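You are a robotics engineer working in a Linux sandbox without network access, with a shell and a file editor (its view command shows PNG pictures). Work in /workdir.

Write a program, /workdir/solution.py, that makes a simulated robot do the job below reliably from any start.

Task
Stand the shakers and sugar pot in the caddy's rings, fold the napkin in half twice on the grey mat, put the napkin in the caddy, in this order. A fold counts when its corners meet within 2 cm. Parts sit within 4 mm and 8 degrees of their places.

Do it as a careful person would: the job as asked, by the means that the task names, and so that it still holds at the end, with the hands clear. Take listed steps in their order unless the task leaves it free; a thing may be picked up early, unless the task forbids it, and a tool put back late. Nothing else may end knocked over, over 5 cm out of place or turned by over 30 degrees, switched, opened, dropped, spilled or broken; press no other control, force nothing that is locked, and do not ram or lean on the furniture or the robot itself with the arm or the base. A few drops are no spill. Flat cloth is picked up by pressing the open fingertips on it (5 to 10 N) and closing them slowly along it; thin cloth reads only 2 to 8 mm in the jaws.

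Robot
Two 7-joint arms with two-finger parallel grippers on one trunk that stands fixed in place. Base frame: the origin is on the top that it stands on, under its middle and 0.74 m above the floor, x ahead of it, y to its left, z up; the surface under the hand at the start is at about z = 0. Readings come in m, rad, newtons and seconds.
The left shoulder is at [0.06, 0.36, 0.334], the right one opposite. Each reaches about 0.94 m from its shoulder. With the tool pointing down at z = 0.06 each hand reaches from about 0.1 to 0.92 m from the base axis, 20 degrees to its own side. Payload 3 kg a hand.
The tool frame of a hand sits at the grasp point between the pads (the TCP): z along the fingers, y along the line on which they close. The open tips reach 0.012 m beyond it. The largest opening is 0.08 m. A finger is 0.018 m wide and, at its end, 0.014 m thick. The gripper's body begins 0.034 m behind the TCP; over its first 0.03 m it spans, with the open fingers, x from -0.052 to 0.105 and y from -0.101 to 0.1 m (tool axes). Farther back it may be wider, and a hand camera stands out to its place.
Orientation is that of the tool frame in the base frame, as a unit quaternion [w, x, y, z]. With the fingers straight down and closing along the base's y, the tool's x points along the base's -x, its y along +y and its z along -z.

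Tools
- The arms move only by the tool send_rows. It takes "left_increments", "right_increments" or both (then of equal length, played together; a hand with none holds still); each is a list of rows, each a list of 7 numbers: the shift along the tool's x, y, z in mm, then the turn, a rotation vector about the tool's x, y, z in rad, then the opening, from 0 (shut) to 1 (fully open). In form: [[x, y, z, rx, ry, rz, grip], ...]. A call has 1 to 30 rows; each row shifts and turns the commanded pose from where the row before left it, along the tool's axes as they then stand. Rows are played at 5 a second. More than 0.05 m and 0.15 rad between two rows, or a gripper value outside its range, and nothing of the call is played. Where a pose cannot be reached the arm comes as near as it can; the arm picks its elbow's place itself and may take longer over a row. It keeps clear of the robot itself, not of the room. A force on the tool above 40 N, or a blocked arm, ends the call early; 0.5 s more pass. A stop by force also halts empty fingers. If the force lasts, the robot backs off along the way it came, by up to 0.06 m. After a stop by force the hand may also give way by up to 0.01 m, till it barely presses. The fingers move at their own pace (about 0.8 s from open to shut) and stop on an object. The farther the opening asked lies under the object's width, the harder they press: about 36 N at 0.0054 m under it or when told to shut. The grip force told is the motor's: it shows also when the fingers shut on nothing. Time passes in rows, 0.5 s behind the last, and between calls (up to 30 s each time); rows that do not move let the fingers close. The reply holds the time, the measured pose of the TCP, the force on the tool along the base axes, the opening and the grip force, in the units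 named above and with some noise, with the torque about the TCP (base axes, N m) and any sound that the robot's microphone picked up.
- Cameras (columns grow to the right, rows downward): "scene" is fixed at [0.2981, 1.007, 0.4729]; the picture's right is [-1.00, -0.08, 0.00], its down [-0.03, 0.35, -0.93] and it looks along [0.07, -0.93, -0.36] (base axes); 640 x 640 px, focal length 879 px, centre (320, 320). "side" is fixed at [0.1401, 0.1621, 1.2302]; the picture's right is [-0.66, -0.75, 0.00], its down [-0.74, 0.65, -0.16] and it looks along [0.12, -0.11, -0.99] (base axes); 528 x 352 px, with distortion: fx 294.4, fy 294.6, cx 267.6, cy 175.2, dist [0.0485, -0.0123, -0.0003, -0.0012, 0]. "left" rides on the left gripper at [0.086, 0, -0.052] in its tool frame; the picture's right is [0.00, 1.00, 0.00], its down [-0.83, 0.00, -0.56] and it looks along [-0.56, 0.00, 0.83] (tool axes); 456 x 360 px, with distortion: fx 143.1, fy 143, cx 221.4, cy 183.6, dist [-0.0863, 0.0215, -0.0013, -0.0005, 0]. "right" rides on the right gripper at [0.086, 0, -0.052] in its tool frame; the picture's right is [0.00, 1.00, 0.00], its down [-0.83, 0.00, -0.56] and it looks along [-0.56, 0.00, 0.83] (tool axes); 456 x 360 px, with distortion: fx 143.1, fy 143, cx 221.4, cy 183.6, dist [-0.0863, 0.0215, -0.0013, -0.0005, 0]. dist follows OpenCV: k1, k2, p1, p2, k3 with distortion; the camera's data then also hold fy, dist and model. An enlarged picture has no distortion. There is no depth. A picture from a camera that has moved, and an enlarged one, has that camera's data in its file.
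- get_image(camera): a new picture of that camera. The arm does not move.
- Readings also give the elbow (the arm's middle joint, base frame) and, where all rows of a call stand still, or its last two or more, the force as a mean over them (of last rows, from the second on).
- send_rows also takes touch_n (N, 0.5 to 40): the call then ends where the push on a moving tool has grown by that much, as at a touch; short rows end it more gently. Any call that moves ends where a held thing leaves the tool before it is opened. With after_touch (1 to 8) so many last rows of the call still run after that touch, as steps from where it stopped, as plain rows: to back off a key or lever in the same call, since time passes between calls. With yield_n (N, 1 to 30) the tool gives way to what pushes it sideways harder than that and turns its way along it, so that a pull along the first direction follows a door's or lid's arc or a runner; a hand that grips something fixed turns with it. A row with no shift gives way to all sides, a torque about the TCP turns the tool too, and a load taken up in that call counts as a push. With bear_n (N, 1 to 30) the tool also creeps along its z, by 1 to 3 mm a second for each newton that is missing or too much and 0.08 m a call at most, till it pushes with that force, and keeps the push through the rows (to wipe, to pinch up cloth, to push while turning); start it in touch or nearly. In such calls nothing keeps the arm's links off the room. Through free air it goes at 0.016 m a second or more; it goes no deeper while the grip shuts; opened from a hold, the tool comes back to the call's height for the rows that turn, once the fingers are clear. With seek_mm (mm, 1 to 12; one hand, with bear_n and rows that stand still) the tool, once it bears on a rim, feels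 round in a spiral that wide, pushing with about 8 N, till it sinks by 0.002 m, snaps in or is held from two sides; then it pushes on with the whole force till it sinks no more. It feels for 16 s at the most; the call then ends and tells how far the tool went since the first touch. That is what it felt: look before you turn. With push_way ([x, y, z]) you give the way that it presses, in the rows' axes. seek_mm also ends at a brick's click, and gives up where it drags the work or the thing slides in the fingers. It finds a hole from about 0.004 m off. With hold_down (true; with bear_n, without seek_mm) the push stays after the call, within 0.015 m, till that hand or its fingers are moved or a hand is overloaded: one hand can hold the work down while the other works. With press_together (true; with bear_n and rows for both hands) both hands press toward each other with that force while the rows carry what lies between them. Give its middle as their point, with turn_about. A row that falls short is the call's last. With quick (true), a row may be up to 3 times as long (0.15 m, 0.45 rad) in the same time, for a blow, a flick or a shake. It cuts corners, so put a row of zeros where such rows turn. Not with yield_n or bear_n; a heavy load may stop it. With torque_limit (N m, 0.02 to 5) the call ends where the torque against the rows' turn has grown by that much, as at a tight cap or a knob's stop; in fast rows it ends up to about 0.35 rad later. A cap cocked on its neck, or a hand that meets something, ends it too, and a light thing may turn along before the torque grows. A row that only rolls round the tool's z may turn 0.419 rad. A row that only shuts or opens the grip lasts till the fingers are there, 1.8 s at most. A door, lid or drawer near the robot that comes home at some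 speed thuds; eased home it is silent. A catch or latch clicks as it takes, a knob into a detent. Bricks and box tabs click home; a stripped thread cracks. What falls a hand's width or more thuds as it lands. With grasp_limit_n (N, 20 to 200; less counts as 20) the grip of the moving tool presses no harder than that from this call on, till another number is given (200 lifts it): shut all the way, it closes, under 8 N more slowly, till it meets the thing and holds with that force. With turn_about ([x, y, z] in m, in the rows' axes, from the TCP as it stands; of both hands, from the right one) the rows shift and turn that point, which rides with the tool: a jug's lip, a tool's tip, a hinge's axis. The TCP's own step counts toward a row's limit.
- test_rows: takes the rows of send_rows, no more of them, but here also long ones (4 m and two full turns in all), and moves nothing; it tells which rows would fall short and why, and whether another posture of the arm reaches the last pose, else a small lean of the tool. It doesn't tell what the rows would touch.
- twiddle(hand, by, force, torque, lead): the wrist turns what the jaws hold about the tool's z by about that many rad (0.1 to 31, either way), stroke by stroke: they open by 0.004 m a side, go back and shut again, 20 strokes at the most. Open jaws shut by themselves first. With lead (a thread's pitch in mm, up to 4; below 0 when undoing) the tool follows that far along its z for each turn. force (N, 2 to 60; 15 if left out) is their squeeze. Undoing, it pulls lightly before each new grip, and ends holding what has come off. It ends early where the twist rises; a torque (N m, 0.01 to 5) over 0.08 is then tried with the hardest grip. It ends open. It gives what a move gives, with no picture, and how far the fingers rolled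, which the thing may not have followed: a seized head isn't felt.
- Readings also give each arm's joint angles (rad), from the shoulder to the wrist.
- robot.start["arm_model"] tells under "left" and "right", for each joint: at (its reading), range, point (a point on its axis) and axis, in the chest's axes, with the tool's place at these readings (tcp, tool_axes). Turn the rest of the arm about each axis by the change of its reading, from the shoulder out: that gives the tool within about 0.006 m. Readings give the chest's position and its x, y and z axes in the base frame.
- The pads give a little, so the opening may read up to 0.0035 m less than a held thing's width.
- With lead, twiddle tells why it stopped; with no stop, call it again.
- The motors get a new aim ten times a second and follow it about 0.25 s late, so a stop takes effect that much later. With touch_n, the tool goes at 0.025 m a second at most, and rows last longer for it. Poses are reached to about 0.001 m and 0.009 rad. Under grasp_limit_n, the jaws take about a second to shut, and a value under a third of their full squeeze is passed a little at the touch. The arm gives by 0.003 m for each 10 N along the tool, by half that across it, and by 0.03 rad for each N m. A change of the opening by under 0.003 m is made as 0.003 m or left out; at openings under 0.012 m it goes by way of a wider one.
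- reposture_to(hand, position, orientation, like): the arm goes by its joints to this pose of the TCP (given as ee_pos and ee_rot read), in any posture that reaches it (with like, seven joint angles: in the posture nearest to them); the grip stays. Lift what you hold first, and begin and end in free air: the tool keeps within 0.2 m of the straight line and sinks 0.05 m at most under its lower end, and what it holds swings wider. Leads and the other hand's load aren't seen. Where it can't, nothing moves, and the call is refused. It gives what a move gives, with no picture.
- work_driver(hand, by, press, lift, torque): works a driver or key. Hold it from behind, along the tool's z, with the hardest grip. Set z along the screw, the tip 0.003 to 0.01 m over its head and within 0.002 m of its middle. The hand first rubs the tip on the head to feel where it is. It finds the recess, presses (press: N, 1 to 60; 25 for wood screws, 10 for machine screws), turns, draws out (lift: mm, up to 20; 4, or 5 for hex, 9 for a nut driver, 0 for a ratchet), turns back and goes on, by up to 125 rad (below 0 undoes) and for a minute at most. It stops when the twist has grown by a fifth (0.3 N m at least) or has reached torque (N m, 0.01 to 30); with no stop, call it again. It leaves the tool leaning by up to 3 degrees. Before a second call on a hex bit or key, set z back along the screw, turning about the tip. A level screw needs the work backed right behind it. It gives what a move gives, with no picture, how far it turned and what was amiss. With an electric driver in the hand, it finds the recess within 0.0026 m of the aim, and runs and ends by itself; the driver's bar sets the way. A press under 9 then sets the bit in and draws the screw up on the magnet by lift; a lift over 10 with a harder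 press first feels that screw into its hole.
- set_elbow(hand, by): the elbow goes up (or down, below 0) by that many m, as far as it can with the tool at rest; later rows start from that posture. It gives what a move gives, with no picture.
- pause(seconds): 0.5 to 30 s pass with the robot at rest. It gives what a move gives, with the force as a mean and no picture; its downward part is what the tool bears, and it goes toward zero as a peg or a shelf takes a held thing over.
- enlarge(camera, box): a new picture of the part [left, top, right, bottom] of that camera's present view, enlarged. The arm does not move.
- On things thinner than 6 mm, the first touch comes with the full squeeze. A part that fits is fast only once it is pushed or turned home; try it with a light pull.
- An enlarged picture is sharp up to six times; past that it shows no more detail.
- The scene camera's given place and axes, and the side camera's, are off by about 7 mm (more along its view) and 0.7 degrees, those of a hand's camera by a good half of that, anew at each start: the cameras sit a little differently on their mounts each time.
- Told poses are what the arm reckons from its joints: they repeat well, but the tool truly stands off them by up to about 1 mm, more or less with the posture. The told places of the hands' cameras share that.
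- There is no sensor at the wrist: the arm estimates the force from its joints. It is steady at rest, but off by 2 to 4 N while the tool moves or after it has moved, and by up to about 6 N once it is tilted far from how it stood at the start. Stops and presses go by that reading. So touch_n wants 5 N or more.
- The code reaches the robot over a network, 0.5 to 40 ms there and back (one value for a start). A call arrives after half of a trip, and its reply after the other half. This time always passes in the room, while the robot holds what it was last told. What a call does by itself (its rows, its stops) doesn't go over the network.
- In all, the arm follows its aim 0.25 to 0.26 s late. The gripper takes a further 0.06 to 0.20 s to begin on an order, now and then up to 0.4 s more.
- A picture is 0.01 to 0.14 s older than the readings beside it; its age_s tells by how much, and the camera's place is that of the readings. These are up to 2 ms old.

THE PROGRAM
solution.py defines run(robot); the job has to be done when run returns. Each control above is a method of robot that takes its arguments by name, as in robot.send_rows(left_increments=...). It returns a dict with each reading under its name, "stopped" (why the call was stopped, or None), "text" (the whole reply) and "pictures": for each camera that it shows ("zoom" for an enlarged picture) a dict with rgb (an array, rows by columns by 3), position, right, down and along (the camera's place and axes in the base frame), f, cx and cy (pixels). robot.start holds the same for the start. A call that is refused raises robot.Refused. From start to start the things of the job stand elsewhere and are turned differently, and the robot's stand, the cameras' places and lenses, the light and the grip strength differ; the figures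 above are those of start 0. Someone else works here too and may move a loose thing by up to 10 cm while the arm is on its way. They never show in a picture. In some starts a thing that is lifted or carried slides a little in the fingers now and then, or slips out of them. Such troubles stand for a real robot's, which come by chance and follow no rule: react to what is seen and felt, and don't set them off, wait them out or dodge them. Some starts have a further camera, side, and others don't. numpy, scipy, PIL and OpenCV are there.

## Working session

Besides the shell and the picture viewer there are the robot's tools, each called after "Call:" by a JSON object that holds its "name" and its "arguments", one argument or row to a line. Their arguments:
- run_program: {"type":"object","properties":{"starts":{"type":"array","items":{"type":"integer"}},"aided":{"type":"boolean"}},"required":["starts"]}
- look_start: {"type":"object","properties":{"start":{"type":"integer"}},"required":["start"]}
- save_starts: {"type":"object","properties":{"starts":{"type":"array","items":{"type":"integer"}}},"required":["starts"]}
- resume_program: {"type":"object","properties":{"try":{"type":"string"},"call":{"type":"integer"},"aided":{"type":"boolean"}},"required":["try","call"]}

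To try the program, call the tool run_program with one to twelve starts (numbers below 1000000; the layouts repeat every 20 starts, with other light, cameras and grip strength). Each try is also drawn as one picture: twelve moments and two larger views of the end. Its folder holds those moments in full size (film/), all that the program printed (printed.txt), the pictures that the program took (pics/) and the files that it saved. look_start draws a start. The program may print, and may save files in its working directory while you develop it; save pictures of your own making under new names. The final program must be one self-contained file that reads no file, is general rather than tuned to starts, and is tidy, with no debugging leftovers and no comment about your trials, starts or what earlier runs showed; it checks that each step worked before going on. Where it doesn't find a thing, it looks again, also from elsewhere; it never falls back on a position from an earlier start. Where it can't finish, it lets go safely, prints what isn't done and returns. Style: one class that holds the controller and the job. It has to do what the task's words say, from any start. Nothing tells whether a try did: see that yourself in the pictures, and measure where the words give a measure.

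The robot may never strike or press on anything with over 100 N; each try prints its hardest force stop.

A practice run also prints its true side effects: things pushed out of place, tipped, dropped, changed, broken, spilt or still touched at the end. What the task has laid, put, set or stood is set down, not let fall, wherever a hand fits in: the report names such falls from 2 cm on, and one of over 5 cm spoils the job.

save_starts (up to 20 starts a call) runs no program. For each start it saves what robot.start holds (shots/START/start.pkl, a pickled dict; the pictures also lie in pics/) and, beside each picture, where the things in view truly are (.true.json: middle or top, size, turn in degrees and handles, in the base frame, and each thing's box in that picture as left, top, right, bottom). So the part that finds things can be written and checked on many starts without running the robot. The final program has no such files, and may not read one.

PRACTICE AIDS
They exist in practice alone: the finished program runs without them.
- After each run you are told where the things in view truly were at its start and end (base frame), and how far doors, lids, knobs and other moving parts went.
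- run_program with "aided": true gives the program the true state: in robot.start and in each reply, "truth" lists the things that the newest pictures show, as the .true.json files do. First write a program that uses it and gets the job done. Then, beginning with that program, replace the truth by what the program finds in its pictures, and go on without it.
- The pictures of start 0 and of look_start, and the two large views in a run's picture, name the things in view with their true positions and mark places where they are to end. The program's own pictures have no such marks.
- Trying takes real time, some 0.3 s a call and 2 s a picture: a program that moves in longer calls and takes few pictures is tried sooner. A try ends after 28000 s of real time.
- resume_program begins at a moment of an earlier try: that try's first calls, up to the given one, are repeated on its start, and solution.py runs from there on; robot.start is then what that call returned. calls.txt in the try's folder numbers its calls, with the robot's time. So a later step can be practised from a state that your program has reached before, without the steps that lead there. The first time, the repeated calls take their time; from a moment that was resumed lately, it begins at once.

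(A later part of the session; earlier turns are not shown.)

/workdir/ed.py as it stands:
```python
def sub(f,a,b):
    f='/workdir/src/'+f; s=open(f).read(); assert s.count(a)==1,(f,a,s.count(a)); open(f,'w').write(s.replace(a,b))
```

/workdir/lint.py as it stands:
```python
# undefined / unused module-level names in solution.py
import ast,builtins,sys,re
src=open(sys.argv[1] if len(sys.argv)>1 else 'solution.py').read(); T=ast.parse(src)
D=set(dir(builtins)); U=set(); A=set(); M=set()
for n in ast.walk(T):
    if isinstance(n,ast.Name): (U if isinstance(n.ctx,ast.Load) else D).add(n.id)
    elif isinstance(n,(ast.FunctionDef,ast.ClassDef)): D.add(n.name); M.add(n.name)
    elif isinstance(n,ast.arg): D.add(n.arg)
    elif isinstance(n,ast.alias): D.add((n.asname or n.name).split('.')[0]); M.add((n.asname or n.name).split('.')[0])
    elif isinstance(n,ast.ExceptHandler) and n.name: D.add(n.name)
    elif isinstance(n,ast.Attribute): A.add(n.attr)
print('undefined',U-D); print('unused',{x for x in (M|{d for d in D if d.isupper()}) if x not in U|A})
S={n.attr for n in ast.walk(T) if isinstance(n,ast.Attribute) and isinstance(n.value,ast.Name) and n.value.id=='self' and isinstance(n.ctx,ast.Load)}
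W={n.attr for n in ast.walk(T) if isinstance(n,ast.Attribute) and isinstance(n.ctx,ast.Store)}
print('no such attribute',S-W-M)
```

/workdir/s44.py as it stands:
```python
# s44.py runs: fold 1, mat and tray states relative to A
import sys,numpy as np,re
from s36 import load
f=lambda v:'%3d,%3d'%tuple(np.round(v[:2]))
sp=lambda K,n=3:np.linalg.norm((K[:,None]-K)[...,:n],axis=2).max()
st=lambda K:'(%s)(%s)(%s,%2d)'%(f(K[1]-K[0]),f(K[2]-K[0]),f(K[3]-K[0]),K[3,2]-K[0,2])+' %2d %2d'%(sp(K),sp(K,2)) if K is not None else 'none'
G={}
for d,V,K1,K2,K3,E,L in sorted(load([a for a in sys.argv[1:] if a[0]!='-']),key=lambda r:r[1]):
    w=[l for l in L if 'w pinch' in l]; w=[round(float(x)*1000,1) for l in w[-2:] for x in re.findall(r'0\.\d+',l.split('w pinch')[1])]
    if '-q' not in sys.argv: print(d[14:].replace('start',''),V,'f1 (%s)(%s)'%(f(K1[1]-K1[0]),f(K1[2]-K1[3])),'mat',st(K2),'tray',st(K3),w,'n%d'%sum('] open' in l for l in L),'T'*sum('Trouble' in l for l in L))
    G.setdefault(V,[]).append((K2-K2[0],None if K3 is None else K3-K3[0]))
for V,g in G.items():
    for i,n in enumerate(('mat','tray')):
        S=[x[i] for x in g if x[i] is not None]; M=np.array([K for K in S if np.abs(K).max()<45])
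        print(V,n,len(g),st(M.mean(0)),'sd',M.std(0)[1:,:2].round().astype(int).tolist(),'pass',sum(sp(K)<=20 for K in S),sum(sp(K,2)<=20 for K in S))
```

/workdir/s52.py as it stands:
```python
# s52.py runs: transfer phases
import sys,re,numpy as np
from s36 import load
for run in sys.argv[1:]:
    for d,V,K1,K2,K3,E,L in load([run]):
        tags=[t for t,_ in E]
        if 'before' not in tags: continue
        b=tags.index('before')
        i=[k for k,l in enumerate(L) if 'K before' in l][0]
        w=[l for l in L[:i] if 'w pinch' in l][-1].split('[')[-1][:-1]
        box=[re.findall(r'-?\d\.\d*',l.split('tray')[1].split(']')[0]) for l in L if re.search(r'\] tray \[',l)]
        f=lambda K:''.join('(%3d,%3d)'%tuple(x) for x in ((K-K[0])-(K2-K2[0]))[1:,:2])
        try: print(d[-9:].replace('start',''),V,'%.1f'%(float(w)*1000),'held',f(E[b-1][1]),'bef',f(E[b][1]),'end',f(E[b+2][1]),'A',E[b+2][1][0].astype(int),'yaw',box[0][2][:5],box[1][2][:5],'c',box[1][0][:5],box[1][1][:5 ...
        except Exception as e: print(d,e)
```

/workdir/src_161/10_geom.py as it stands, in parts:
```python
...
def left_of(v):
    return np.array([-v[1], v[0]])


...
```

Call:
{"name": "run_program", "arguments": {
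  "starts": [433,453,473,369,370,371,372,374,375,376,377,379],
  "aided": true
}}

```text
start 433: the program ran to its end; ended at 284 s after 133 calls; force stops 0; side effects: none; picture: runs/162_start433/film.png
truly, at the start (base frame, m): shaker middle [0.132, 0.218, 0.037], turned 95.0 degrees; shaker middle [0.311, 0.205, 0.037], turned 75.0 degrees; sugar pot middle [0.24, 0.234, 0.037], turned 127.0 degrees; napkin middle [0.226, 0.058, 0.014], its own corners [[0.169, 0.137, 0.001], [0.14, -0.019, 0.001], [0.301, -0.028, 0.001], [0.303, 0.155, 0.001]], 30% lying open; grey mat top [0.35, -0.335, 0.0], turned 90.0 degrees; caddy top [0.525, 0.075, 0.005], turned 90.0 degrees; caddy middle [0.494, 0.075, 0.013], turned 90.0 degrees
truly, at the end (base frame, m): shaker middle [0.132, 0.218, 0.037], turned 95.0 degrees; shaker middle [0.311, 0.205, 0.037], turned 75.0 degrees; sugar pot middle [0.24, 0.234, 0.037], turned 127.0 degrees; napkin middle [0.535, 0.091, 0.012], its own corners [[0.464, 0.001, 0.009], [0.462, 0.025, 0.006], [0.454, 0.027, 0.006], [0.477, 0.008, 0.008]], 24% lying open; grey mat top [0.35, -0.335, 0.0], turned 90.0 degrees; caddy top [0.525, 0.075, 0.005], turned 90.0 degrees; caddy middle [0.494, 0.075, 0.013], turned 90.0 degrees

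start 453: the program ran to its end; ended at 280 s after 133 calls; force stops 0; side effects: none; picture: runs/162_start453/film.png
truly, at the start (base frame, m): shaker middle [0.132, 0.218, 0.037], turned 95.0 degrees; shaker middle [0.311, 0.205, 0.037], turned 75.0 degrees; sugar pot middle [0.24, 0.234, 0.037], turned 127.0 degrees; napkin middle [0.226, 0.058, 0.014], its own corners [[0.169, 0.137, 0.001], [0.14, -0.019, 0.001], [0.301, -0.028, 0.001], [0.303, 0.155, 0.001]], 30% lying open; grey mat top [0.35, -0.335, 0.0], turned 90.0 degrees; caddy top [0.525, 0.075, 0.005], turned 90.0 degrees; caddy middle [0.494, 0.075, 0.013], turned 90.0 degrees
truly, at the end (base frame, m): shaker middle [0.132, 0.218, 0.037], turned 95.0 degrees; shaker middle [0.311, 0.205, 0.037], turned 75.0 degrees; sugar pot middle [0.24, 0.234, 0.037], turned 127.0 degrees; napkin middle [0.538, 0.093, 0.012], its own corners [[0.466, 0.0, 0.01], [0.458, 0.031, 0.006], [0.456, 0.014, 0.013], [0.465, 0.005, 0.01]], 24% lying open; grey mat top [0.35, -0.335, 0.0], turned 90.0 degrees; caddy top [0.525, 0.075, 0.005], turned 90.0 degrees; caddy middle [0.494, 0.075, 0.013], turned 90.0 degrees

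start 473: the program ran to its end; ended at 295 s after 138 calls; force stops 0; side effects: none; picture: runs/162_start473/film.png
truly, at the start (base frame, m): shaker middle [0.132, 0.218, 0.037], turned 95.0 degrees; shaker middle [0.311, 0.205, 0.037], turned 75.0 degrees; sugar pot middle [0.24, 0.234, 0.037], turned 127.0 degrees; napkin middle [0.226, 0.058, 0.014], its own corners [[0.169, 0.137, 0.001], [0.14, -0.019, 0.001], [0.301, -0.028, 0.001], [0.303, 0.155, 0.001]], 30% lying open; grey mat top [0.35, -0.335, 0.0], turned 90.0 degrees; caddy top [0.525, 0.075, 0.005], turned 90.0 degrees; caddy middle [0.494, 0.075, 0.013], turned 90.0 degrees
truly, at the end (base frame, m): shaker middle [0.132, 0.218, 0.037], turned 95.0 degrees; shaker middle [0.311, 0.205, 0.037], turned 75.0 degrees; sugar pot middle [0.24, 0.234, 0.037], turned 127.0 degrees; napkin middle [0.539, 0.104, 0.012], its own corners [[0.467, 0.015, 0.008], [0.466, 0.028, 0.007], [0.467, 0.013, 0.011], [0.476, 0.016, 0.01]], 24% lying open; grey mat top [0.35, -0.335, 0.0], turned 90.0 degrees; caddy top [0.525, 0.075, 0.005], turned 90.0 degrees; caddy middle [0.494, 0.075, 0.013], turned 90.0 degrees

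start 369: the program ran to its end; ended at 282 s after 132 calls; force stops 0; side effects: none; picture: runs/162_start369/film.png
truly, at the start (base frame, m): shaker middle [0.17, 0.244, 0.037], turned 77.0 degrees; shaker middle [0.234, 0.257, 0.037], turned 87.0 degrees; sugar pot middle [0.266, 0.326, 0.037], turned 115.0 degrees; napkin middle [0.276, 0.108, 0.014], its own corners [[0.219, 0.187, 0.001], [0.19, 0.031, 0.001], [0.351, 0.022, 0.001], [0.353, 0.205, 0.001]], 30% lying open; grey mat top [0.4, -0.285, 0.0], turned 90.0 degrees; caddy top [0.575, 0.125, 0.005], turned 90.0 degrees; caddy middle [0.544, 0.125, 0.013], turned 90.0 degrees
truly, at the end (base frame, m): shaker middle [0.17, 0.244, 0.037], turned 77.0 degrees; shaker middle [0.234, 0.257, 0.037], turned 87.0 degrees; sugar pot middle [0.266, 0.326, 0.037], turned 115.0 degrees; napkin middle [0.594, 0.138, 0.013], its own corners [[0.54, 0.037, 0.006], [0.54, 0.046, 0.007], [0.534, 0.035, 0.009], [0.544, 0.041, 0.013]], 24% lying open; grey mat top [0.4, -0.285, 0.0], turned 90.0 degrees; caddy top [0.575, 0.125, 0.005], turned 90.0 degrees; caddy middle [0.544, 0.125, 0.013], turned 90.0 degrees

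start 370: the program ran to its end; ended at 280 s after 133 calls; force stops 0; side effects: none; picture: runs/162_start370/film.png
truly, at the start (base frame, m): shaker middle [0.123, 0.161, 0.037], turned 78.0 degrees; shaker middle [0.362, 0.247, 0.037], turned 99.0 degrees; sugar pot middle [0.377, 0.341, 0.037], turned 104.0 degrees; napkin middle [0.276, 0.108, 0.014], its own corners [[0.219, 0.187, 0.001], [0.19, 0.031, 0.001], [0.351, 0.022, 0.001], [0.353, 0.205, 0.001]], 30% lying open; grey mat top [0.4, -0.285, 0.0], turned 90.0 degrees; caddy top [0.575, 0.125, 0.005], turned 90.0 degrees; caddy middle [0.544, 0.125, 0.013], turned 90.0 degrees
truly, at the end (base frame, m): shaker middle [0.123, 0.161, 0.037], turned 78.0 degrees; shaker middle [0.362, 0.247, 0.037], turned 99.0 degrees; sugar pot middle [0.377, 0.341, 0.037], turned 104.0 degrees; napkin middle [0.59, 0.138, 0.012], its own corners [[0.526, 0.042, 0.008], [0.523, 0.049, 0.007], [0.516, 0.047, 0.013], [0.53, 0.049, 0.013]], 25% lying open; grey mat top [0.4, -0.285, 0.0], turned 90.0 degrees; caddy top [0.575, 0.125, 0.005], turned 90.0 degrees; caddy middle [0.544, 0.125, 0.013], turned 90.0 degrees

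start 371: the program ran to its end; ended at 334 s after 149 calls; force stops 0; side effects: none; picture: runs/162_start371/film.png
truly, at the start (base frame, m): shaker middle [0.244, 0.311, 0.037], turned 69.0 degrees; shaker middle [0.311, 0.247, 0.037], turned 105.0 degrees; sugar pot middle [0.321, 0.332, 0.037], turned 118.0 degrees; napkin middle [0.276, 0.108, 0.014], its own corners [[0.219, 0.187, 0.001], [0.19, 0.031, 0.001], [0.351, 0.022, 0.001], [0.353, 0.205, 0.001]], 30% lying open; grey mat top [0.4, -0.285, 0.0], turned 90.0 degrees; caddy top [0.575, 0.125, 0.005], turned 90.0 degrees; caddy middle [0.544, 0.125, 0.013], turned 90.0 degrees
truly, at the end (base frame, m): shaker middle [0.244, 0.311, 0.037], turned 69.0 degrees; shaker middle [0.311, 0.247, 0.037], turned 105.0 degrees; sugar pot middle [0.321, 0.332, 0.037], turned 118.0 degrees; napkin middle [0.587, 0.144, 0.013], its own corners [[0.526, 0.048, 0.006], [0.51, 0.078, 0.006], [0.503, 0.062, 0.008], [0.513, 0.055, 0.006]], 25% lying open; grey mat top [0.4, -0.285, 0.0], turned 90.0 degrees; caddy top [0.575, 0.125, 0.005], turned 90.0 degrees; caddy middle [0.544, 0.125, 0.013], turned 90.0 degrees
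EXC RuntimeError: the napkin is in the caddy, but its corners seem 2.6 cm apart

start 372: the program ran to its end; ended at 281 s after 133 calls; force stops 0; side effects: none; picture: runs/162_start372/film.png
truly, at the start (base frame, m): shaker middle [0.132, 0.253, 0.037], turned 100.0 degrees; shaker middle [0.294, 0.264, 0.037], turned 99.0 degrees; sugar pot middle [0.385, 0.342, 0.037], turned 108.0 degrees; napkin middle [0.276, 0.108, 0.014], its own corners [[0.219, 0.187, 0.001], [0.19, 0.031, 0.001], [0.351, 0.022, 0.001], [0.353, 0.205, 0.001]], 30% lying open; grey mat top [0.4, -0.285, 0.0], turned 90.0 degrees; caddy top [0.575, 0.125, 0.005], turned 90.0 degrees; caddy middle [0.544, 0.125, 0.013], turned 90.0 degrees
truly, at the end (base frame, m): shaker middle [0.132, 0.253, 0.037], turned 100.0 degrees; shaker middle [0.294, 0.264, 0.037], turned 99.0 degrees; sugar pot middle [0.385, 0.342, 0.037], turned 108.0 degrees; napkin middle [0.589, 0.144, 0.013], its own corners [[0.524, 0.05, 0.008], [0.518, 0.065, 0.006], [0.51, 0.06, 0.01], [0.523, 0.058, 0.013]], 24% lying open; grey mat top [0.4, -0.285, 0.0], turned 90.0 degrees; caddy top [0.575, 0.125, 0.005], turned 90.0 degrees; caddy middle [0.544, 0.125, 0.013], turned 90.0 degrees

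start 374: the program ran to its end; ended at 276 s after 132 calls; force stops 0; side effects: none; picture: runs/162_start374/film.png
truly, at the start (base frame, m): shaker middle [0.303, 0.297, 0.037], turned 129.0 degrees; shaker middle [0.455, 0.288, 0.037], turned 73.0 degrees; sugar pot middle [0.379, 0.351, 0.037], turned 103.0 degrees; napkin middle [0.276, 0.108, 0.014], its own corners [[0.219, 0.187, 0.001], [0.19, 0.031, 0.001], [0.351, 0.022, 0.001], [0.353, 0.205, 0.001]], 30% lying open; grey mat top [0.4, -0.285, 0.0], turned 90.0 degrees; caddy top [0.575, 0.125, 0.005], turned 90.0 degrees; caddy middle [0.544, 0.125, 0.013], turned 90.0 degrees
truly, at the end (base frame, m): shaker middle [0.303, 0.297, 0.037], turned 129.0 degrees; shaker middle [0.455, 0.288, 0.037], turned 73.0 degrees; sugar pot middle [0.379, 0.351, 0.037], turned 103.0 degrees; napkin middle [0.587, 0.139, 0.012], its own corners [[0.524, 0.041, 0.009], [0.522, 0.05, 0.007], [0.515, 0.049, 0.012], [0.524, 0.049, 0.011]], 24% lying open; grey mat top [0.4, -0.285, 0.0], turned 90.0 degrees; caddy top [0.575, 0.125, 0.005], turned 90.0 degrees; caddy middle [0.544, 0.125, 0.013], turned 90.0 degrees

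start 375: the program ran to its end; ended at 293 s after 137 calls; force stops 0; side effects: none; picture: runs/162_start375/film.png
truly, at the start (base frame, m): shaker middle [0.272, 0.299, 0.037], turned 95.0 degrees; shaker middle [0.355, 0.269, 0.037], turned 105.0 degrees; sugar pot middle [0.363, 0.353, 0.037], turned 104.0 degrees; napkin middle [0.276, 0.108, 0.014], its own corners [[0.219, 0.187, 0.001], [0.19, 0.031, 0.001], [0.351, 0.022, 0.001], [0.353, 0.205, 0.001]], 30% lying open; grey mat top [0.4, -0.285, 0.0], turned 90.0 degrees; caddy top [0.575, 0.125, 0.005], turned 90.0 degrees; caddy middle [0.544, 0.125, 0.013], turned 90.0 degrees
truly, at the end (base frame, m): shaker middle [0.272, 0.299, 0.037], turned 95.0 degrees; shaker middle [0.355, 0.269, 0.037], turned 105.0 degrees; sugar pot middle [0.363, 0.353, 0.037], turned 104.0 degrees; napkin middle [0.582, 0.145, 0.012], its own corners [[0.508, 0.055, 0.008], [0.511, 0.062, 0.008], [0.502, 0.059, 0.013], [0.509, 0.064, 0.013]], 25% lying open; grey mat top [0.4, -0.285, 0.0], turned 90.0 degrees; caddy top [0.575, 0.125, 0.005], turned 90.0 degrees; caddy middle [0.544, 0.125, 0.013], turned 90.0 degrees

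start 376: the program ran to its end; ended at 276 s after 133 calls; force stops 0; side effects: none; picture: runs/162_start376/film.png
truly, at the start (base frame, m): shaker middle [0.283, 0.231, 0.037], turned 97.0 degrees; shaker middle [0.336, 0.282, 0.037], turned 86.0 degrees; sugar pot middle [0.381, 0.357, 0.037], turned 58.0 degrees; napkin middle [0.276, 0.108, 0.014], its own corners [[0.219, 0.187, 0.001], [0.19, 0.031, 0.001], [0.351, 0.022, 0.001], [0.353, 0.205, 0.001]], 30% lying open; grey mat top [0.4, -0.285, 0.0], turned 90.0 degrees; caddy top [0.575, 0.125, 0.005], turned 90.0 degrees; caddy middle [0.544, 0.125, 0.013], turned 90.0 degrees
truly, at the end (base frame, m): shaker middle [0.283, 0.231, 0.037], turned 97.0 degrees; shaker middle [0.336, 0.282, 0.037], turned 86.0 degrees; sugar pot middle [0.381, 0.357, 0.037], turned 58.0 degrees; napkin middle [0.58, 0.138, 0.012], its own corners [[0.501, 0.058, 0.01], [0.495, 0.067, 0.008], [0.491, 0.066, 0.013], [0.501, 0.067, 0.019]], 24% lying open; grey mat top [0.4, -0.285, 0.0], turned 90.0 degrees; caddy top [0.575, 0.125, 0.005], turned 90.0 degrees; caddy middle [0.544, 0.125, 0.013], turned 90.0 degrees

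start 377: the program ran to its end; ended at 279 s after 132 calls; force stops 0; side effects: none; picture: runs/162_start377/film.png
truly, at the start (base frame, m): shaker middle [0.285, 0.312, 0.037], turned 127.0 degrees; shaker middle [0.307, 0.252, 0.037], turned 102.0 degrees; sugar pot middle [0.408, 0.34, 0.037], turned 72.0 degrees; napkin middle [0.276, 0.108, 0.014], its own corners [[0.219, 0.187, 0.001], [0.19, 0.031, 0.001], [0.351, 0.022, 0.001], [0.353, 0.205, 0.001]], 30% lying open; grey mat top [0.4, -0.285, 0.0], turned 90.0 degrees; caddy top [0.575, 0.125, 0.005], turned 90.0 degrees; caddy middle [0.544, 0.125, 0.013], turned 90.0 degrees
truly, at the end (base frame, m): shaker middle [0.285, 0.312, 0.037], turned 127.0 degrees; shaker middle [0.307, 0.252, 0.037], turned 102.0 degrees; sugar pot middle [0.408, 0.34, 0.037], turned 72.0 degrees; napkin middle [0.583, 0.138, 0.011], its own corners [[0.506, 0.054, 0.007], [0.507, 0.061, 0.007], [0.498, 0.055, 0.01], [0.506, 0.062, 0.016]], 24% lying open; grey mat top [0.4, -0.285, 0.0], turned 90.0 degrees; caddy top [0.575, 0.125, 0.005], turned 90.0 degrees; caddy middle [0.544, 0.125, 0.013], turned 90.0 degrees

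start 379: the program ran to its end; ended at 278 s after 133 calls; force stops 0; side effects: none; picture: runs/162_start379/film.png
truly, at the start (base frame, m): shaker middle [0.257, 0.33, 0.037], turned 62.0 degrees; shaker middle [0.253, 0.26, 0.037], turned 97.0 degrees; sugar pot middle [0.366, 0.325, 0.037], turned 73.0 degrees; napkin middle [0.276, 0.108, 0.014], its own corners [[0.219, 0.187, 0.001], [0.19, 0.031, 0.001], [0.351, 0.022, 0.001], [0.353, 0.205, 0.001]], 30% lying open; grey mat top [0.4, -0.285, 0.0], turned 90.0 degrees; caddy top [0.575, 0.125, 0.005], turned 90.0 degrees; caddy middle [0.544, 0.125, 0.013], turned 90.0 degrees
truly, at the end (base frame, m): shaker middle [0.257, 0.33, 0.037], turned 62.0 degrees; shaker middle [0.253, 0.26, 0.037], turned 97.0 degrees; sugar pot middle [0.366, 0.325, 0.037], turned 73.0 degrees; napkin middle [0.579, 0.138, 0.012], its own corners [[0.5, 0.057, 0.006], [0.499, 0.065, 0.006], [0.492, 0.056, 0.007], [0.501, 0.065, 0.016]], 24% lying open; grey mat top [0.4, -0.285, 0.0], turned 90.0 degrees; caddy top [0.575, 0.125, 0.005], turned 90.0 degrees; caddy middle [0.544, 0.125, 0.013], turned 90.0 degrees
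```

```bash
cd /workdir; python3 s44.py 162; python3 s52.py 162; for s in 433 453 473; do grep -E "K (mid|laid|seen1)|w (at|slack)" runs/162_start$s/log.txt | cut -c1-130 | awk '/seen1/{print;exit}{print}' | tail -5; done; grep -h "w slack" runs/162_start3*/log.txt | cut -c1-30 | tr '\n' ' '
```

```text
162_369 0 f1 (  5,  4)(  2, -7) mat (  4,  6)( -4, -2)( 14,  0, 7) 18 18 tray (  0,  9)( -6, -2)(  4,  4, 7) 12 12 [9.9, 3.1, 3.4] n28 
162_370 0 f1 (  3,  5)(  0, -6) mat (  2,  7)(  1,  1)( 11,  6,11) 16 12 tray ( -3,  7)(-10,  5)(  4,  7, 5) 14 14 [10.1, 4.8, 4.1] n28 
162_371 0 f1 (  5,  5)(  0, -6) mat (  2,  8)(  0, -3)( 12, -1, 3) 13 13 tray (-16, 30)(-23, 14)(-13,  7, 0) 34 34 [8.5, 3.5, 3.0] n32 
162_372 0 f1 (  5,  5)(  1, -6) mat (  3,  8)( -3,  6)( 10,  6,10) 15 13 tray ( -6, 15)(-14, 10)( -1,  8, 5) 17 17 [7.2, 3.0, 2.7] n28 
162_374 0 f1 (  3,  5)(  1, -6) mat (  1,  8)( -4,  1)(  7,  5, 4) 11 11 tray ( -2,  9)( -9,  8)(  0,  8, 2) 12 12 [8.7, 3.0, 3.6] n28 
162_375 0 f1 (  4,  4)(  0, -8) mat (  3,  7)( -2, -1)( 12,  0, 5) 14 14 tray (  3,  7)( -6,  4)(  1,  9, 5) 10  9 [3.4, 3.4, 3.4] n29 
162_376 0 f1 (  0,  3)( -1, -6) mat (  0,  7)( -5,  3)(  8,  5,13) 16 13 tray ( -6,  9)(-10,  8)(  0,  9, 9) 13 12 [9.8, 3.5, 3.5] n28 
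162_377 0 f1 (  3,  5)(  0, -8) mat (  2,  8)( -4,  2)(  7,  7,10) 14 12 tray (  1,  7)( -8,  1)(  0,  8, 9) 12 10 [7.7, 3.4, 4.8] n28 
162_379 0 f1 (  3,  4)( -1, -9) mat (  0,  9)( -4,  1)(  7,  9,10) 15 13 tray ( -1,  8)( -8, -1)(  1,  8,10) 15 12 [8.7, 3.4, 4.0] n28 
162_433 0 f1 (  2, 13)(  3,  2) mat (  2, 19)( -1, 28)( 15,  8,-1) 28 28 tray ( -2, 24)(-10, 26)( 13,  7,-1) 29 29 [2.9, 3.1, 3.1] n28 
162_453 0 f1 (  2, 12)(  1,  1) mat (  3, 18)( -2,  7)(  8,  2, 1) 18 18 tray ( -8, 31)(-10, 14)( -1,  5, 0) 32 32 [3.5, 3.4, 4.6] n28 
162_473 0 f1 (  2, 11)( -1, -3) mat (  1, 14)( -2,  4)(  7,  7, 3) 14 14 tray ( -1, 13)(  0, -2)(  9,  1, 2) 15 15 [2.4, 4.2, 3.6] n29 
0 mat 12 (  2, 10)( -2,  4)( 10,  4, 6) 12 12 sd [[1, 4], [2, 8], [3, 3]] pass 11 11
0 tray 12 ( -3, 14)(-10,  7)(  1,  7, 4) 14 14 sd [[5, 9], [5, 8], [6, 2]] pass 9 9
_369 0 3.4 held (  1,  2)(  3,  0)(  4,  4) bef (  1,  1)(  3,  0)(  4,  2) end ( -4,  3)( -2,  0)(  0,  4) A [540  37   6] yaw 0.303 0.291 c 0.591 0.138
_370 0 4.1 held (  0,  1)(  0,  0)(  7, -2) bef (  0,  0)(  1, -1)(  8, -5) end ( -5,  0)( -6,  2)(  5, -5) A [526  42   8] yaw 0.112 0.144 c 0.588 0.138
_371 0 3.0 held (  1, -1)(  1, -1)( 15, -2) bef (  2, -1)(  0, -1)( 14, -4) end (-17, 22)(-19, 18)( -3, 11) A [525  48   9] yaw 0.008 0.013 c 0.586 0.138
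_372 0 2.7 held (  0,  1)(  2,  1)( 15,  1) bef (  1,  0)(  3,  1)( 15, -3) end ( -9,  7)( -8,  3)(  7, -1) A [524  50   8] yaw -0.00 0.085 c 0.587 0.143
_374 0 3.6 held (  0, -1)(  0,  0)(  8, -3) bef (  0, -1)(  1, -1)(  9, -4) end ( -3,  1)( -5,  6)(  4,  2) A [524  41   9] yaw 0.077 0.121 c 0.586 0.137
_375 0 3.4 held (  1, -1)(  1,  0)(  3, -3) bef (  0, -1)(  0,  0)(  2, -4) end (  1,  0)( -1,  4)(  5,  0) A [508  54   7] yaw 0.070 0.070 c 0.583 0.144
_376 0 3.5 held (  0,  0)(  2,  0)(  3, -1) bef (  1,  0)(  3,  2)(  4, -1) end ( -6,  2)( -4,  5)( -1, -1) A [501  58  10] yaw -0.03 -0.05 c 0.582 0.139
_377 0 4.8 held (  0,  0)(  0,  0)(  2, -3) bef (  1,  0)(  0,  1)(  2, -3) end ( -1, -1)( -3, -1)( -2, -5) A [506  54   7] yaw -0.00 -0.00 c 0.583 0.140
_379 0 4.0 held (  0, -1)(  1, -1)(  3, -3) bef (  2, -1)(  1,  0)(  5, -5) end ( -1, -1)( -4, -2)(  2, -6) A [500  57   6] yaw -0.01 -0.02 c 0.580 0.137
_433 0 3.1 held ( -1, -1)( -1,  0)( -2,  1) bef (  2,  0)(  3,  1)( -2,  1) end ( -4,  3)( -3,  0)(  0,  5) A [464   3  14] yaw 0.053 0.098 c 0.532 0.094
_453 0 4.6 held ( -1,  1)(  0,  0)(  1,  0) bef (  2,  1)(  2,  1)(  2, -1) end (-11, 12)( -8,  8)( -7,  8) A [466   1  12] yaw 0.011 0.004 c 0.535 0.089
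_473 0 3.6 held ( -1,  0)(  1, -1)(  8, -2) bef (  1,  1)(  2,  0)( 11, -4) end ( -2, -1)(  2, -6)( 25,-17) A [467  15   9] yaw 0.158 0.114 c 0.537 0.104
[64 126s] K mid [[241, -275, 14], [264, -75, 106], [583, -78, 107], [577, -265, 14]] open 0.6 top 0.123 gaps [221, 209, 336, 319, 
[64 126s] w slack 0.0009008354724756584
[64 126s] w at [ 242. -285.] [ 574. -268.]
[67 131s] K laid [[239, -309, 14], [248, -246, 4], [560, -219, 4], [553, -235, 18]] open 0.48 top 0.021 gaps [64, 22, 323, 313, 33
[82 175s] K seen1 [[242, -306, 13], [244, -293, 8], [573, -262, 12], [570, -264, 12]] open 0.5 top 0.016 gaps [14, 4, 331, 330, 33
[64 126s] K mid [[241, -265, 15], [265, -77, 110], [583, -79, 106], [576, -263, 14]] open 0.59 top 0.122 gaps [212, 206, 335, 318,
[64 126s] w slack 0.011900690486240512
[64 126s] w at [ 241. -285.] [ 571. -265.]
[67 131s] K laid [[238, -300, 15], [245, -248, 9], [557, -220, 4], [552, -234, 18]] open 0.47 top 0.022 gaps [53, 20, 321, 313, 32
[82 174s] K seen1 [[241, -302, 12], [243, -290, 6], [572, -262, 11], [571, -263, 11]] open 0.49 top 0.02 gaps [14, 1, 332, 330, 33
[64 126s] K mid [[240, -268, 13], [263, -78, 110], [581, -78, 107], [578, -260, 14]] open 0.59 top 0.123 gaps [215, 204, 338, 318,
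[64 126s] w slack 0.012855704598310369
[64 126s] w at [ 242. -286.] [ 575. -266.]
[67 130s] K laid [[236, -297, 13], [245, -249, 10], [563, -222, 4], [574, -254, 14]] open 0.46 top 0.024 gaps [49, 35, 341, 319, 3
[82 174s] K seen1 [[242, -302, 11], [244, -291, 6], [573, -264, 14], [574, -261, 10]] open 0.5 top 0.021 gaps [12, 5, 335, 330, 33
[63 122s] w slack -0.001350688 [63 119s] w slack -0.004001110 [64 120s] w slack -0.003724281 [63 118s] w slack -0.000536552 [63 119s] w slack -0.003440082 [63 119s] w slack -0.004294372 [64 119s] w slack -0.004670267 [63 120s] w slack -0.003799396 [64 119s] w slack -0.002473877 
```

```bash
cd /workdir && ls && cat mkfinal.sh && wc -l src/* && grep -n "slack" src/80_napkin.py
```

```text
R50.npy
base.py
cl.py
cv.pkl
cv.py
cv2.pkl
cv2s.py
det.py
det2.py
det3.py
det4.py
det5.py
det6.py
det7.py
det8.py
det9.py
dev.py
e.py
e106.py
e109.py
e110.py
ed.py
f1.py
f2.py
f3.py
fallback_145.py
fallback_160.py
fallback_161.py
final.py
fn.py
k4.py
k5.py
k6.py
k7.py
k8.py
kin.py
kl.sh
ks.py
lg.sh
lib.py
lint.py
m1.py
m2.py
m_160.png
m_161.png
m_thin.png
mk.sh
mkcv.py
mkfinal.sh
mont.py
mounts018.pkl
nv.py
nv2.py
ortho.py
ov.py
pics
pk.py
pv.py
q1.py
q2.py
q3.py
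q4.py
runs
rv.py
s1.py
s10.py
s11.py
s12.py
s13.py
s14.py
s15.py
s16.py
s17.py
s18.py
s19.py
s2.py
s20.py
s21.py
s22.py
s23.py
s24.py
s25.py
s26.py
s27.py
s28.py
s29.py
s3.py
s30.py
s31.py
s32.py
s33.py
s34.py
s35.py
s36.py
s37.py
s38.py
s39.py
s4.py
s40.py
s41.py
s42.py
s43.py
s44.py
s45.py
s46.py
s47.py
s48.py
s49.py
s5.py
s50.py
s51.py
s52.py
s53.py
s54.py
s55.npy
s55.py
s56.py
s57.py
s58.py
s59.py
s6.py
s60.py
s61.py
s62.py
s7.py
s8.py
s9.py
shots
sn.py
solution.py
sp.py
src
src_153
src_159
src_161
src_direct
st.py
start0
sv.py
t.py
t_cal.py
tb.sh
v
cd /workdir; cat src/[0-9]*.py | grep -v '#D$' > final.py; cp final.py solution.py; python3 -m pyflakes solution.py; wc -l solution.py; awk 'length>120{print FILENAME": "FNR}' solution.py
   13 src/00_head.py
   71 src/05_const.py
   70 src/10_geom.py
  126 src/20_pics.py
  183 src/30_things.py
  202 src/40_napkin.py
   43 src/45_hand.py
  194 src/60_ctrl.py
  256 src/70_stand.py
  540 src/80_napkin.py
    4 src/90_run.py
 1702 total
253:        slack = NAPKIN - 0.01 - length(grips["right"].place - grips["left"].place)
257:                   + [waypoint(shifted(grip, -0.4 * part * slack, -part * share * slack), 0.0, pressed)
341:        slack = TRAILING - (self.position("left")[:2] - ends[0]) @ left_of(along)
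342:        print("w slack", slack)  #D
343:        ends[0] = ends[0] - np.clip(slack, 0.0, 0.015) * left_of(along)
```

```bash
cd /workdir && sed -n 300,400p src/80_napkin.py
```

```text
    def lay_out(self, grips, span):
        """Lay the hanging napkin out over the mat from left to right, which turns it over, and let go."""
        end, ahead = self.lane_end() + 0.02, min(0.29, self.fence() - 0.415) + length(span) / 2
        stations = (*UNFURL, (end - 0.025, 0.05, 0.0))
        self.swing([(self.lane(far, ahead), z, span, lean) for far, z, lean in stations], 0.03)
        self.napkin, self.turns = self.lane(0.2, ahead), self.turns + 1
        grips = {hand: shifted(grip, 0.025) for hand, grip in self.as_held(grips).items()}
        self.tried = [shifted(grip, grip.flap, -grip.margin).place for grip in grips.values()]
        self.drop_edge(grips, 1)

    # ------------------------------------------------------------ folding

    def free_corner(self, hand, expected, outward):
        """An end of the napkin's free edge, as the hand on that side sees it; None if it doesn't lie well."""
        outline = self.cloth_in(self.look(hand, expected, 0.11), 0.007)
        if outline is None:
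            return None
        corners = [corner for corner in corners_of(outline) if corner.merit > 0.2
                   and length(corner.point - expected) < 0.07 and corner.inward @ outward < -1.0]
        print("w free", hand, (expected * 1000).round(), [((c.point * 1000).round(), round(c.merit, 2)) for c in corners], corner_toward(outline, outward))  #D
        if corners:
            return max(corners, key=lambda corner: corner.merit).point
        point = corner_toward(outline, outward)
        missing = np.linalg.norm(outline - point, axis=1).min()
        return point if length(point - expected) < 0.07 and missing < 0.018 else None

    def fold_over(self, grips):
        """Trail the spread napkin toward the mat's left edge by the held edge, and lay that on the free one.

        Returns False, with the edge still held, if the free one doesn't lie straight.
        """
        far, span = self.lane_end(), length(self.span()) * direction(self.mat[2])
        self.swing([((self.position("left") + self.position("right"))[:2] / 2, 0.06, self.span(), None)]
                   + [(self.lane(far - back, 0.42), z, span, 0.0) for back, z in DRAPE], 0.02)
        middle, along = self.lane(far - 0.07, 0.42), unit(span)
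        ends = [self.free_corner(hand, middle + side * NAPKIN / 2 * along, side * along - left_of(along))
                for hand, side in zip(HANDS, (-1, 1))]
        trueK(self, "mid", False)  #D
        least = NAPKIN * (0.92 if self.turns < TURNS else 0.85)
        if any(end is None for end in ends) or length(ends[1] - ends[0]) < least:
            return False
        slack = TRAILING - (self.position("left")[:2] - ends[0]) @ left_of(along)
        print("w slack", slack)  #D
        ends[0] = ends[0] - np.clip(slack, 0.0, 0.015) * left_of(along)
        self.napkin = np.mean(ends, 0) + NAPKIN / 4 * left_of(along)
        self.lay_edge(over_edge(self.as_held(grips), ends))
        return True

    def fold_once(self, outline):
        """Bring the napkin a stage nearer to its first fold: onto the mat, spread out, or folded."""
        corners = corners_of(outline)
        share = area_of(outline) / NAPKIN ** 2
        ready = is_flat(outline) and is_askew(outline) if self.turns < TURNS else share > 0.85
        print("open", round(share, 2), ready, is_flat(outline), [((c.point * 1000).round().astype(int).tolist(), round(c.merit, 2)) for c in corners])  #D
        heaped = share < 0.33 and bounding_box(outline)[3:].max() < 0.3
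        pair = None if heaped else self.corner_pair(corners, len(outline), ready)
        if pair is None:
            return self.slide_across(corners)
        points, grips = pair
        self.stretched = not self.stretched and share > 0.6 and length(points[1] - points[0]) < NAPKIN - 0.025
        if self.stretched:
            return self.stretch(grips)
        self.tried += points
        if ready and grips["left"].inward[1] < -0.8:
            keep(self)  #D
            grips = self.pinch(self.aim(grips, 1))
            trueK(self, "held")  #D
            if self.fold_over(grips):
                return
        else:
            self.hover(grips)
            grips = self.pinch(grips)
        self.lay_out(grips, self.hang(grips))

    def fold_again(self, outline):
        """Fold the far end of the halved napkin onto its near end, after drawing that away from the trunk."""
        corners = quadrangle(outline)
        grips = self.pinch(back_to_back(self.aim(far_edge_grips(corners), 2)), 2)
        right = grips["right"]
        trueK(self, "held")  #D
        top = right.place[0] - min(self.fence() - 0.11, 0.6)
        expected = corners[0] - ((corners[0] - right.place) @ right.inward - top - 0.2) * right.inward
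        self.carry(grips, [(0.0, 0.02)] + [(top + ahead, z) for ahead, z in RAISING])
        corner = self.near_corner(right, expected, 0.07)
        trueK(self, "mid", False)  #D
        if corner is None:
            raise RuntimeError("the near end of the napkin doesn't lie well")
        self.napkin = corner + NAPKIN / 4 * (right.along - right.inward)
        self.lay_edge(moved(grips, corner - shifted(right, right.flap, -right.margin).place))

    def near_corner(self, grip, expected, reach):
        """The near right corner of the halved napkin, seen past the right hand's grip; None if not within reach."""
        outline = self.cloth_in(self.look("right", expected, 0.04 + reach), 0.005)
        corner = None if outline is None else corner_toward(outline, grip.inward - grip.along)
        return None if corner is None or length(corner - expected) > reach else corner

    def put_in_caddy(self, outline):
        """Pinch all layers at the napkin's closed edge and trail it low over the tray's wall."""
        corners = quadrangle(outline)
        grip = spine_grip(corners)
        if not self.has_room("left", grip):
```

```bash
cd /workdir && python3 - <<'E'
from ed import sub
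sub('80_napkin.py', "np.clip(slack, 0.0, 0.015) * left_of(along)", "np.clip(1.6 * slack, 0.0, 0.022) * left_of(along)")
E
sh mkfinal.sh; python3 lint.py
```

```text
1668 solution.py
solution.py: 1543
undefined set()
unused {'run', '__init__'}
no such attribute set()
python3.13: No module named pyflakes
```

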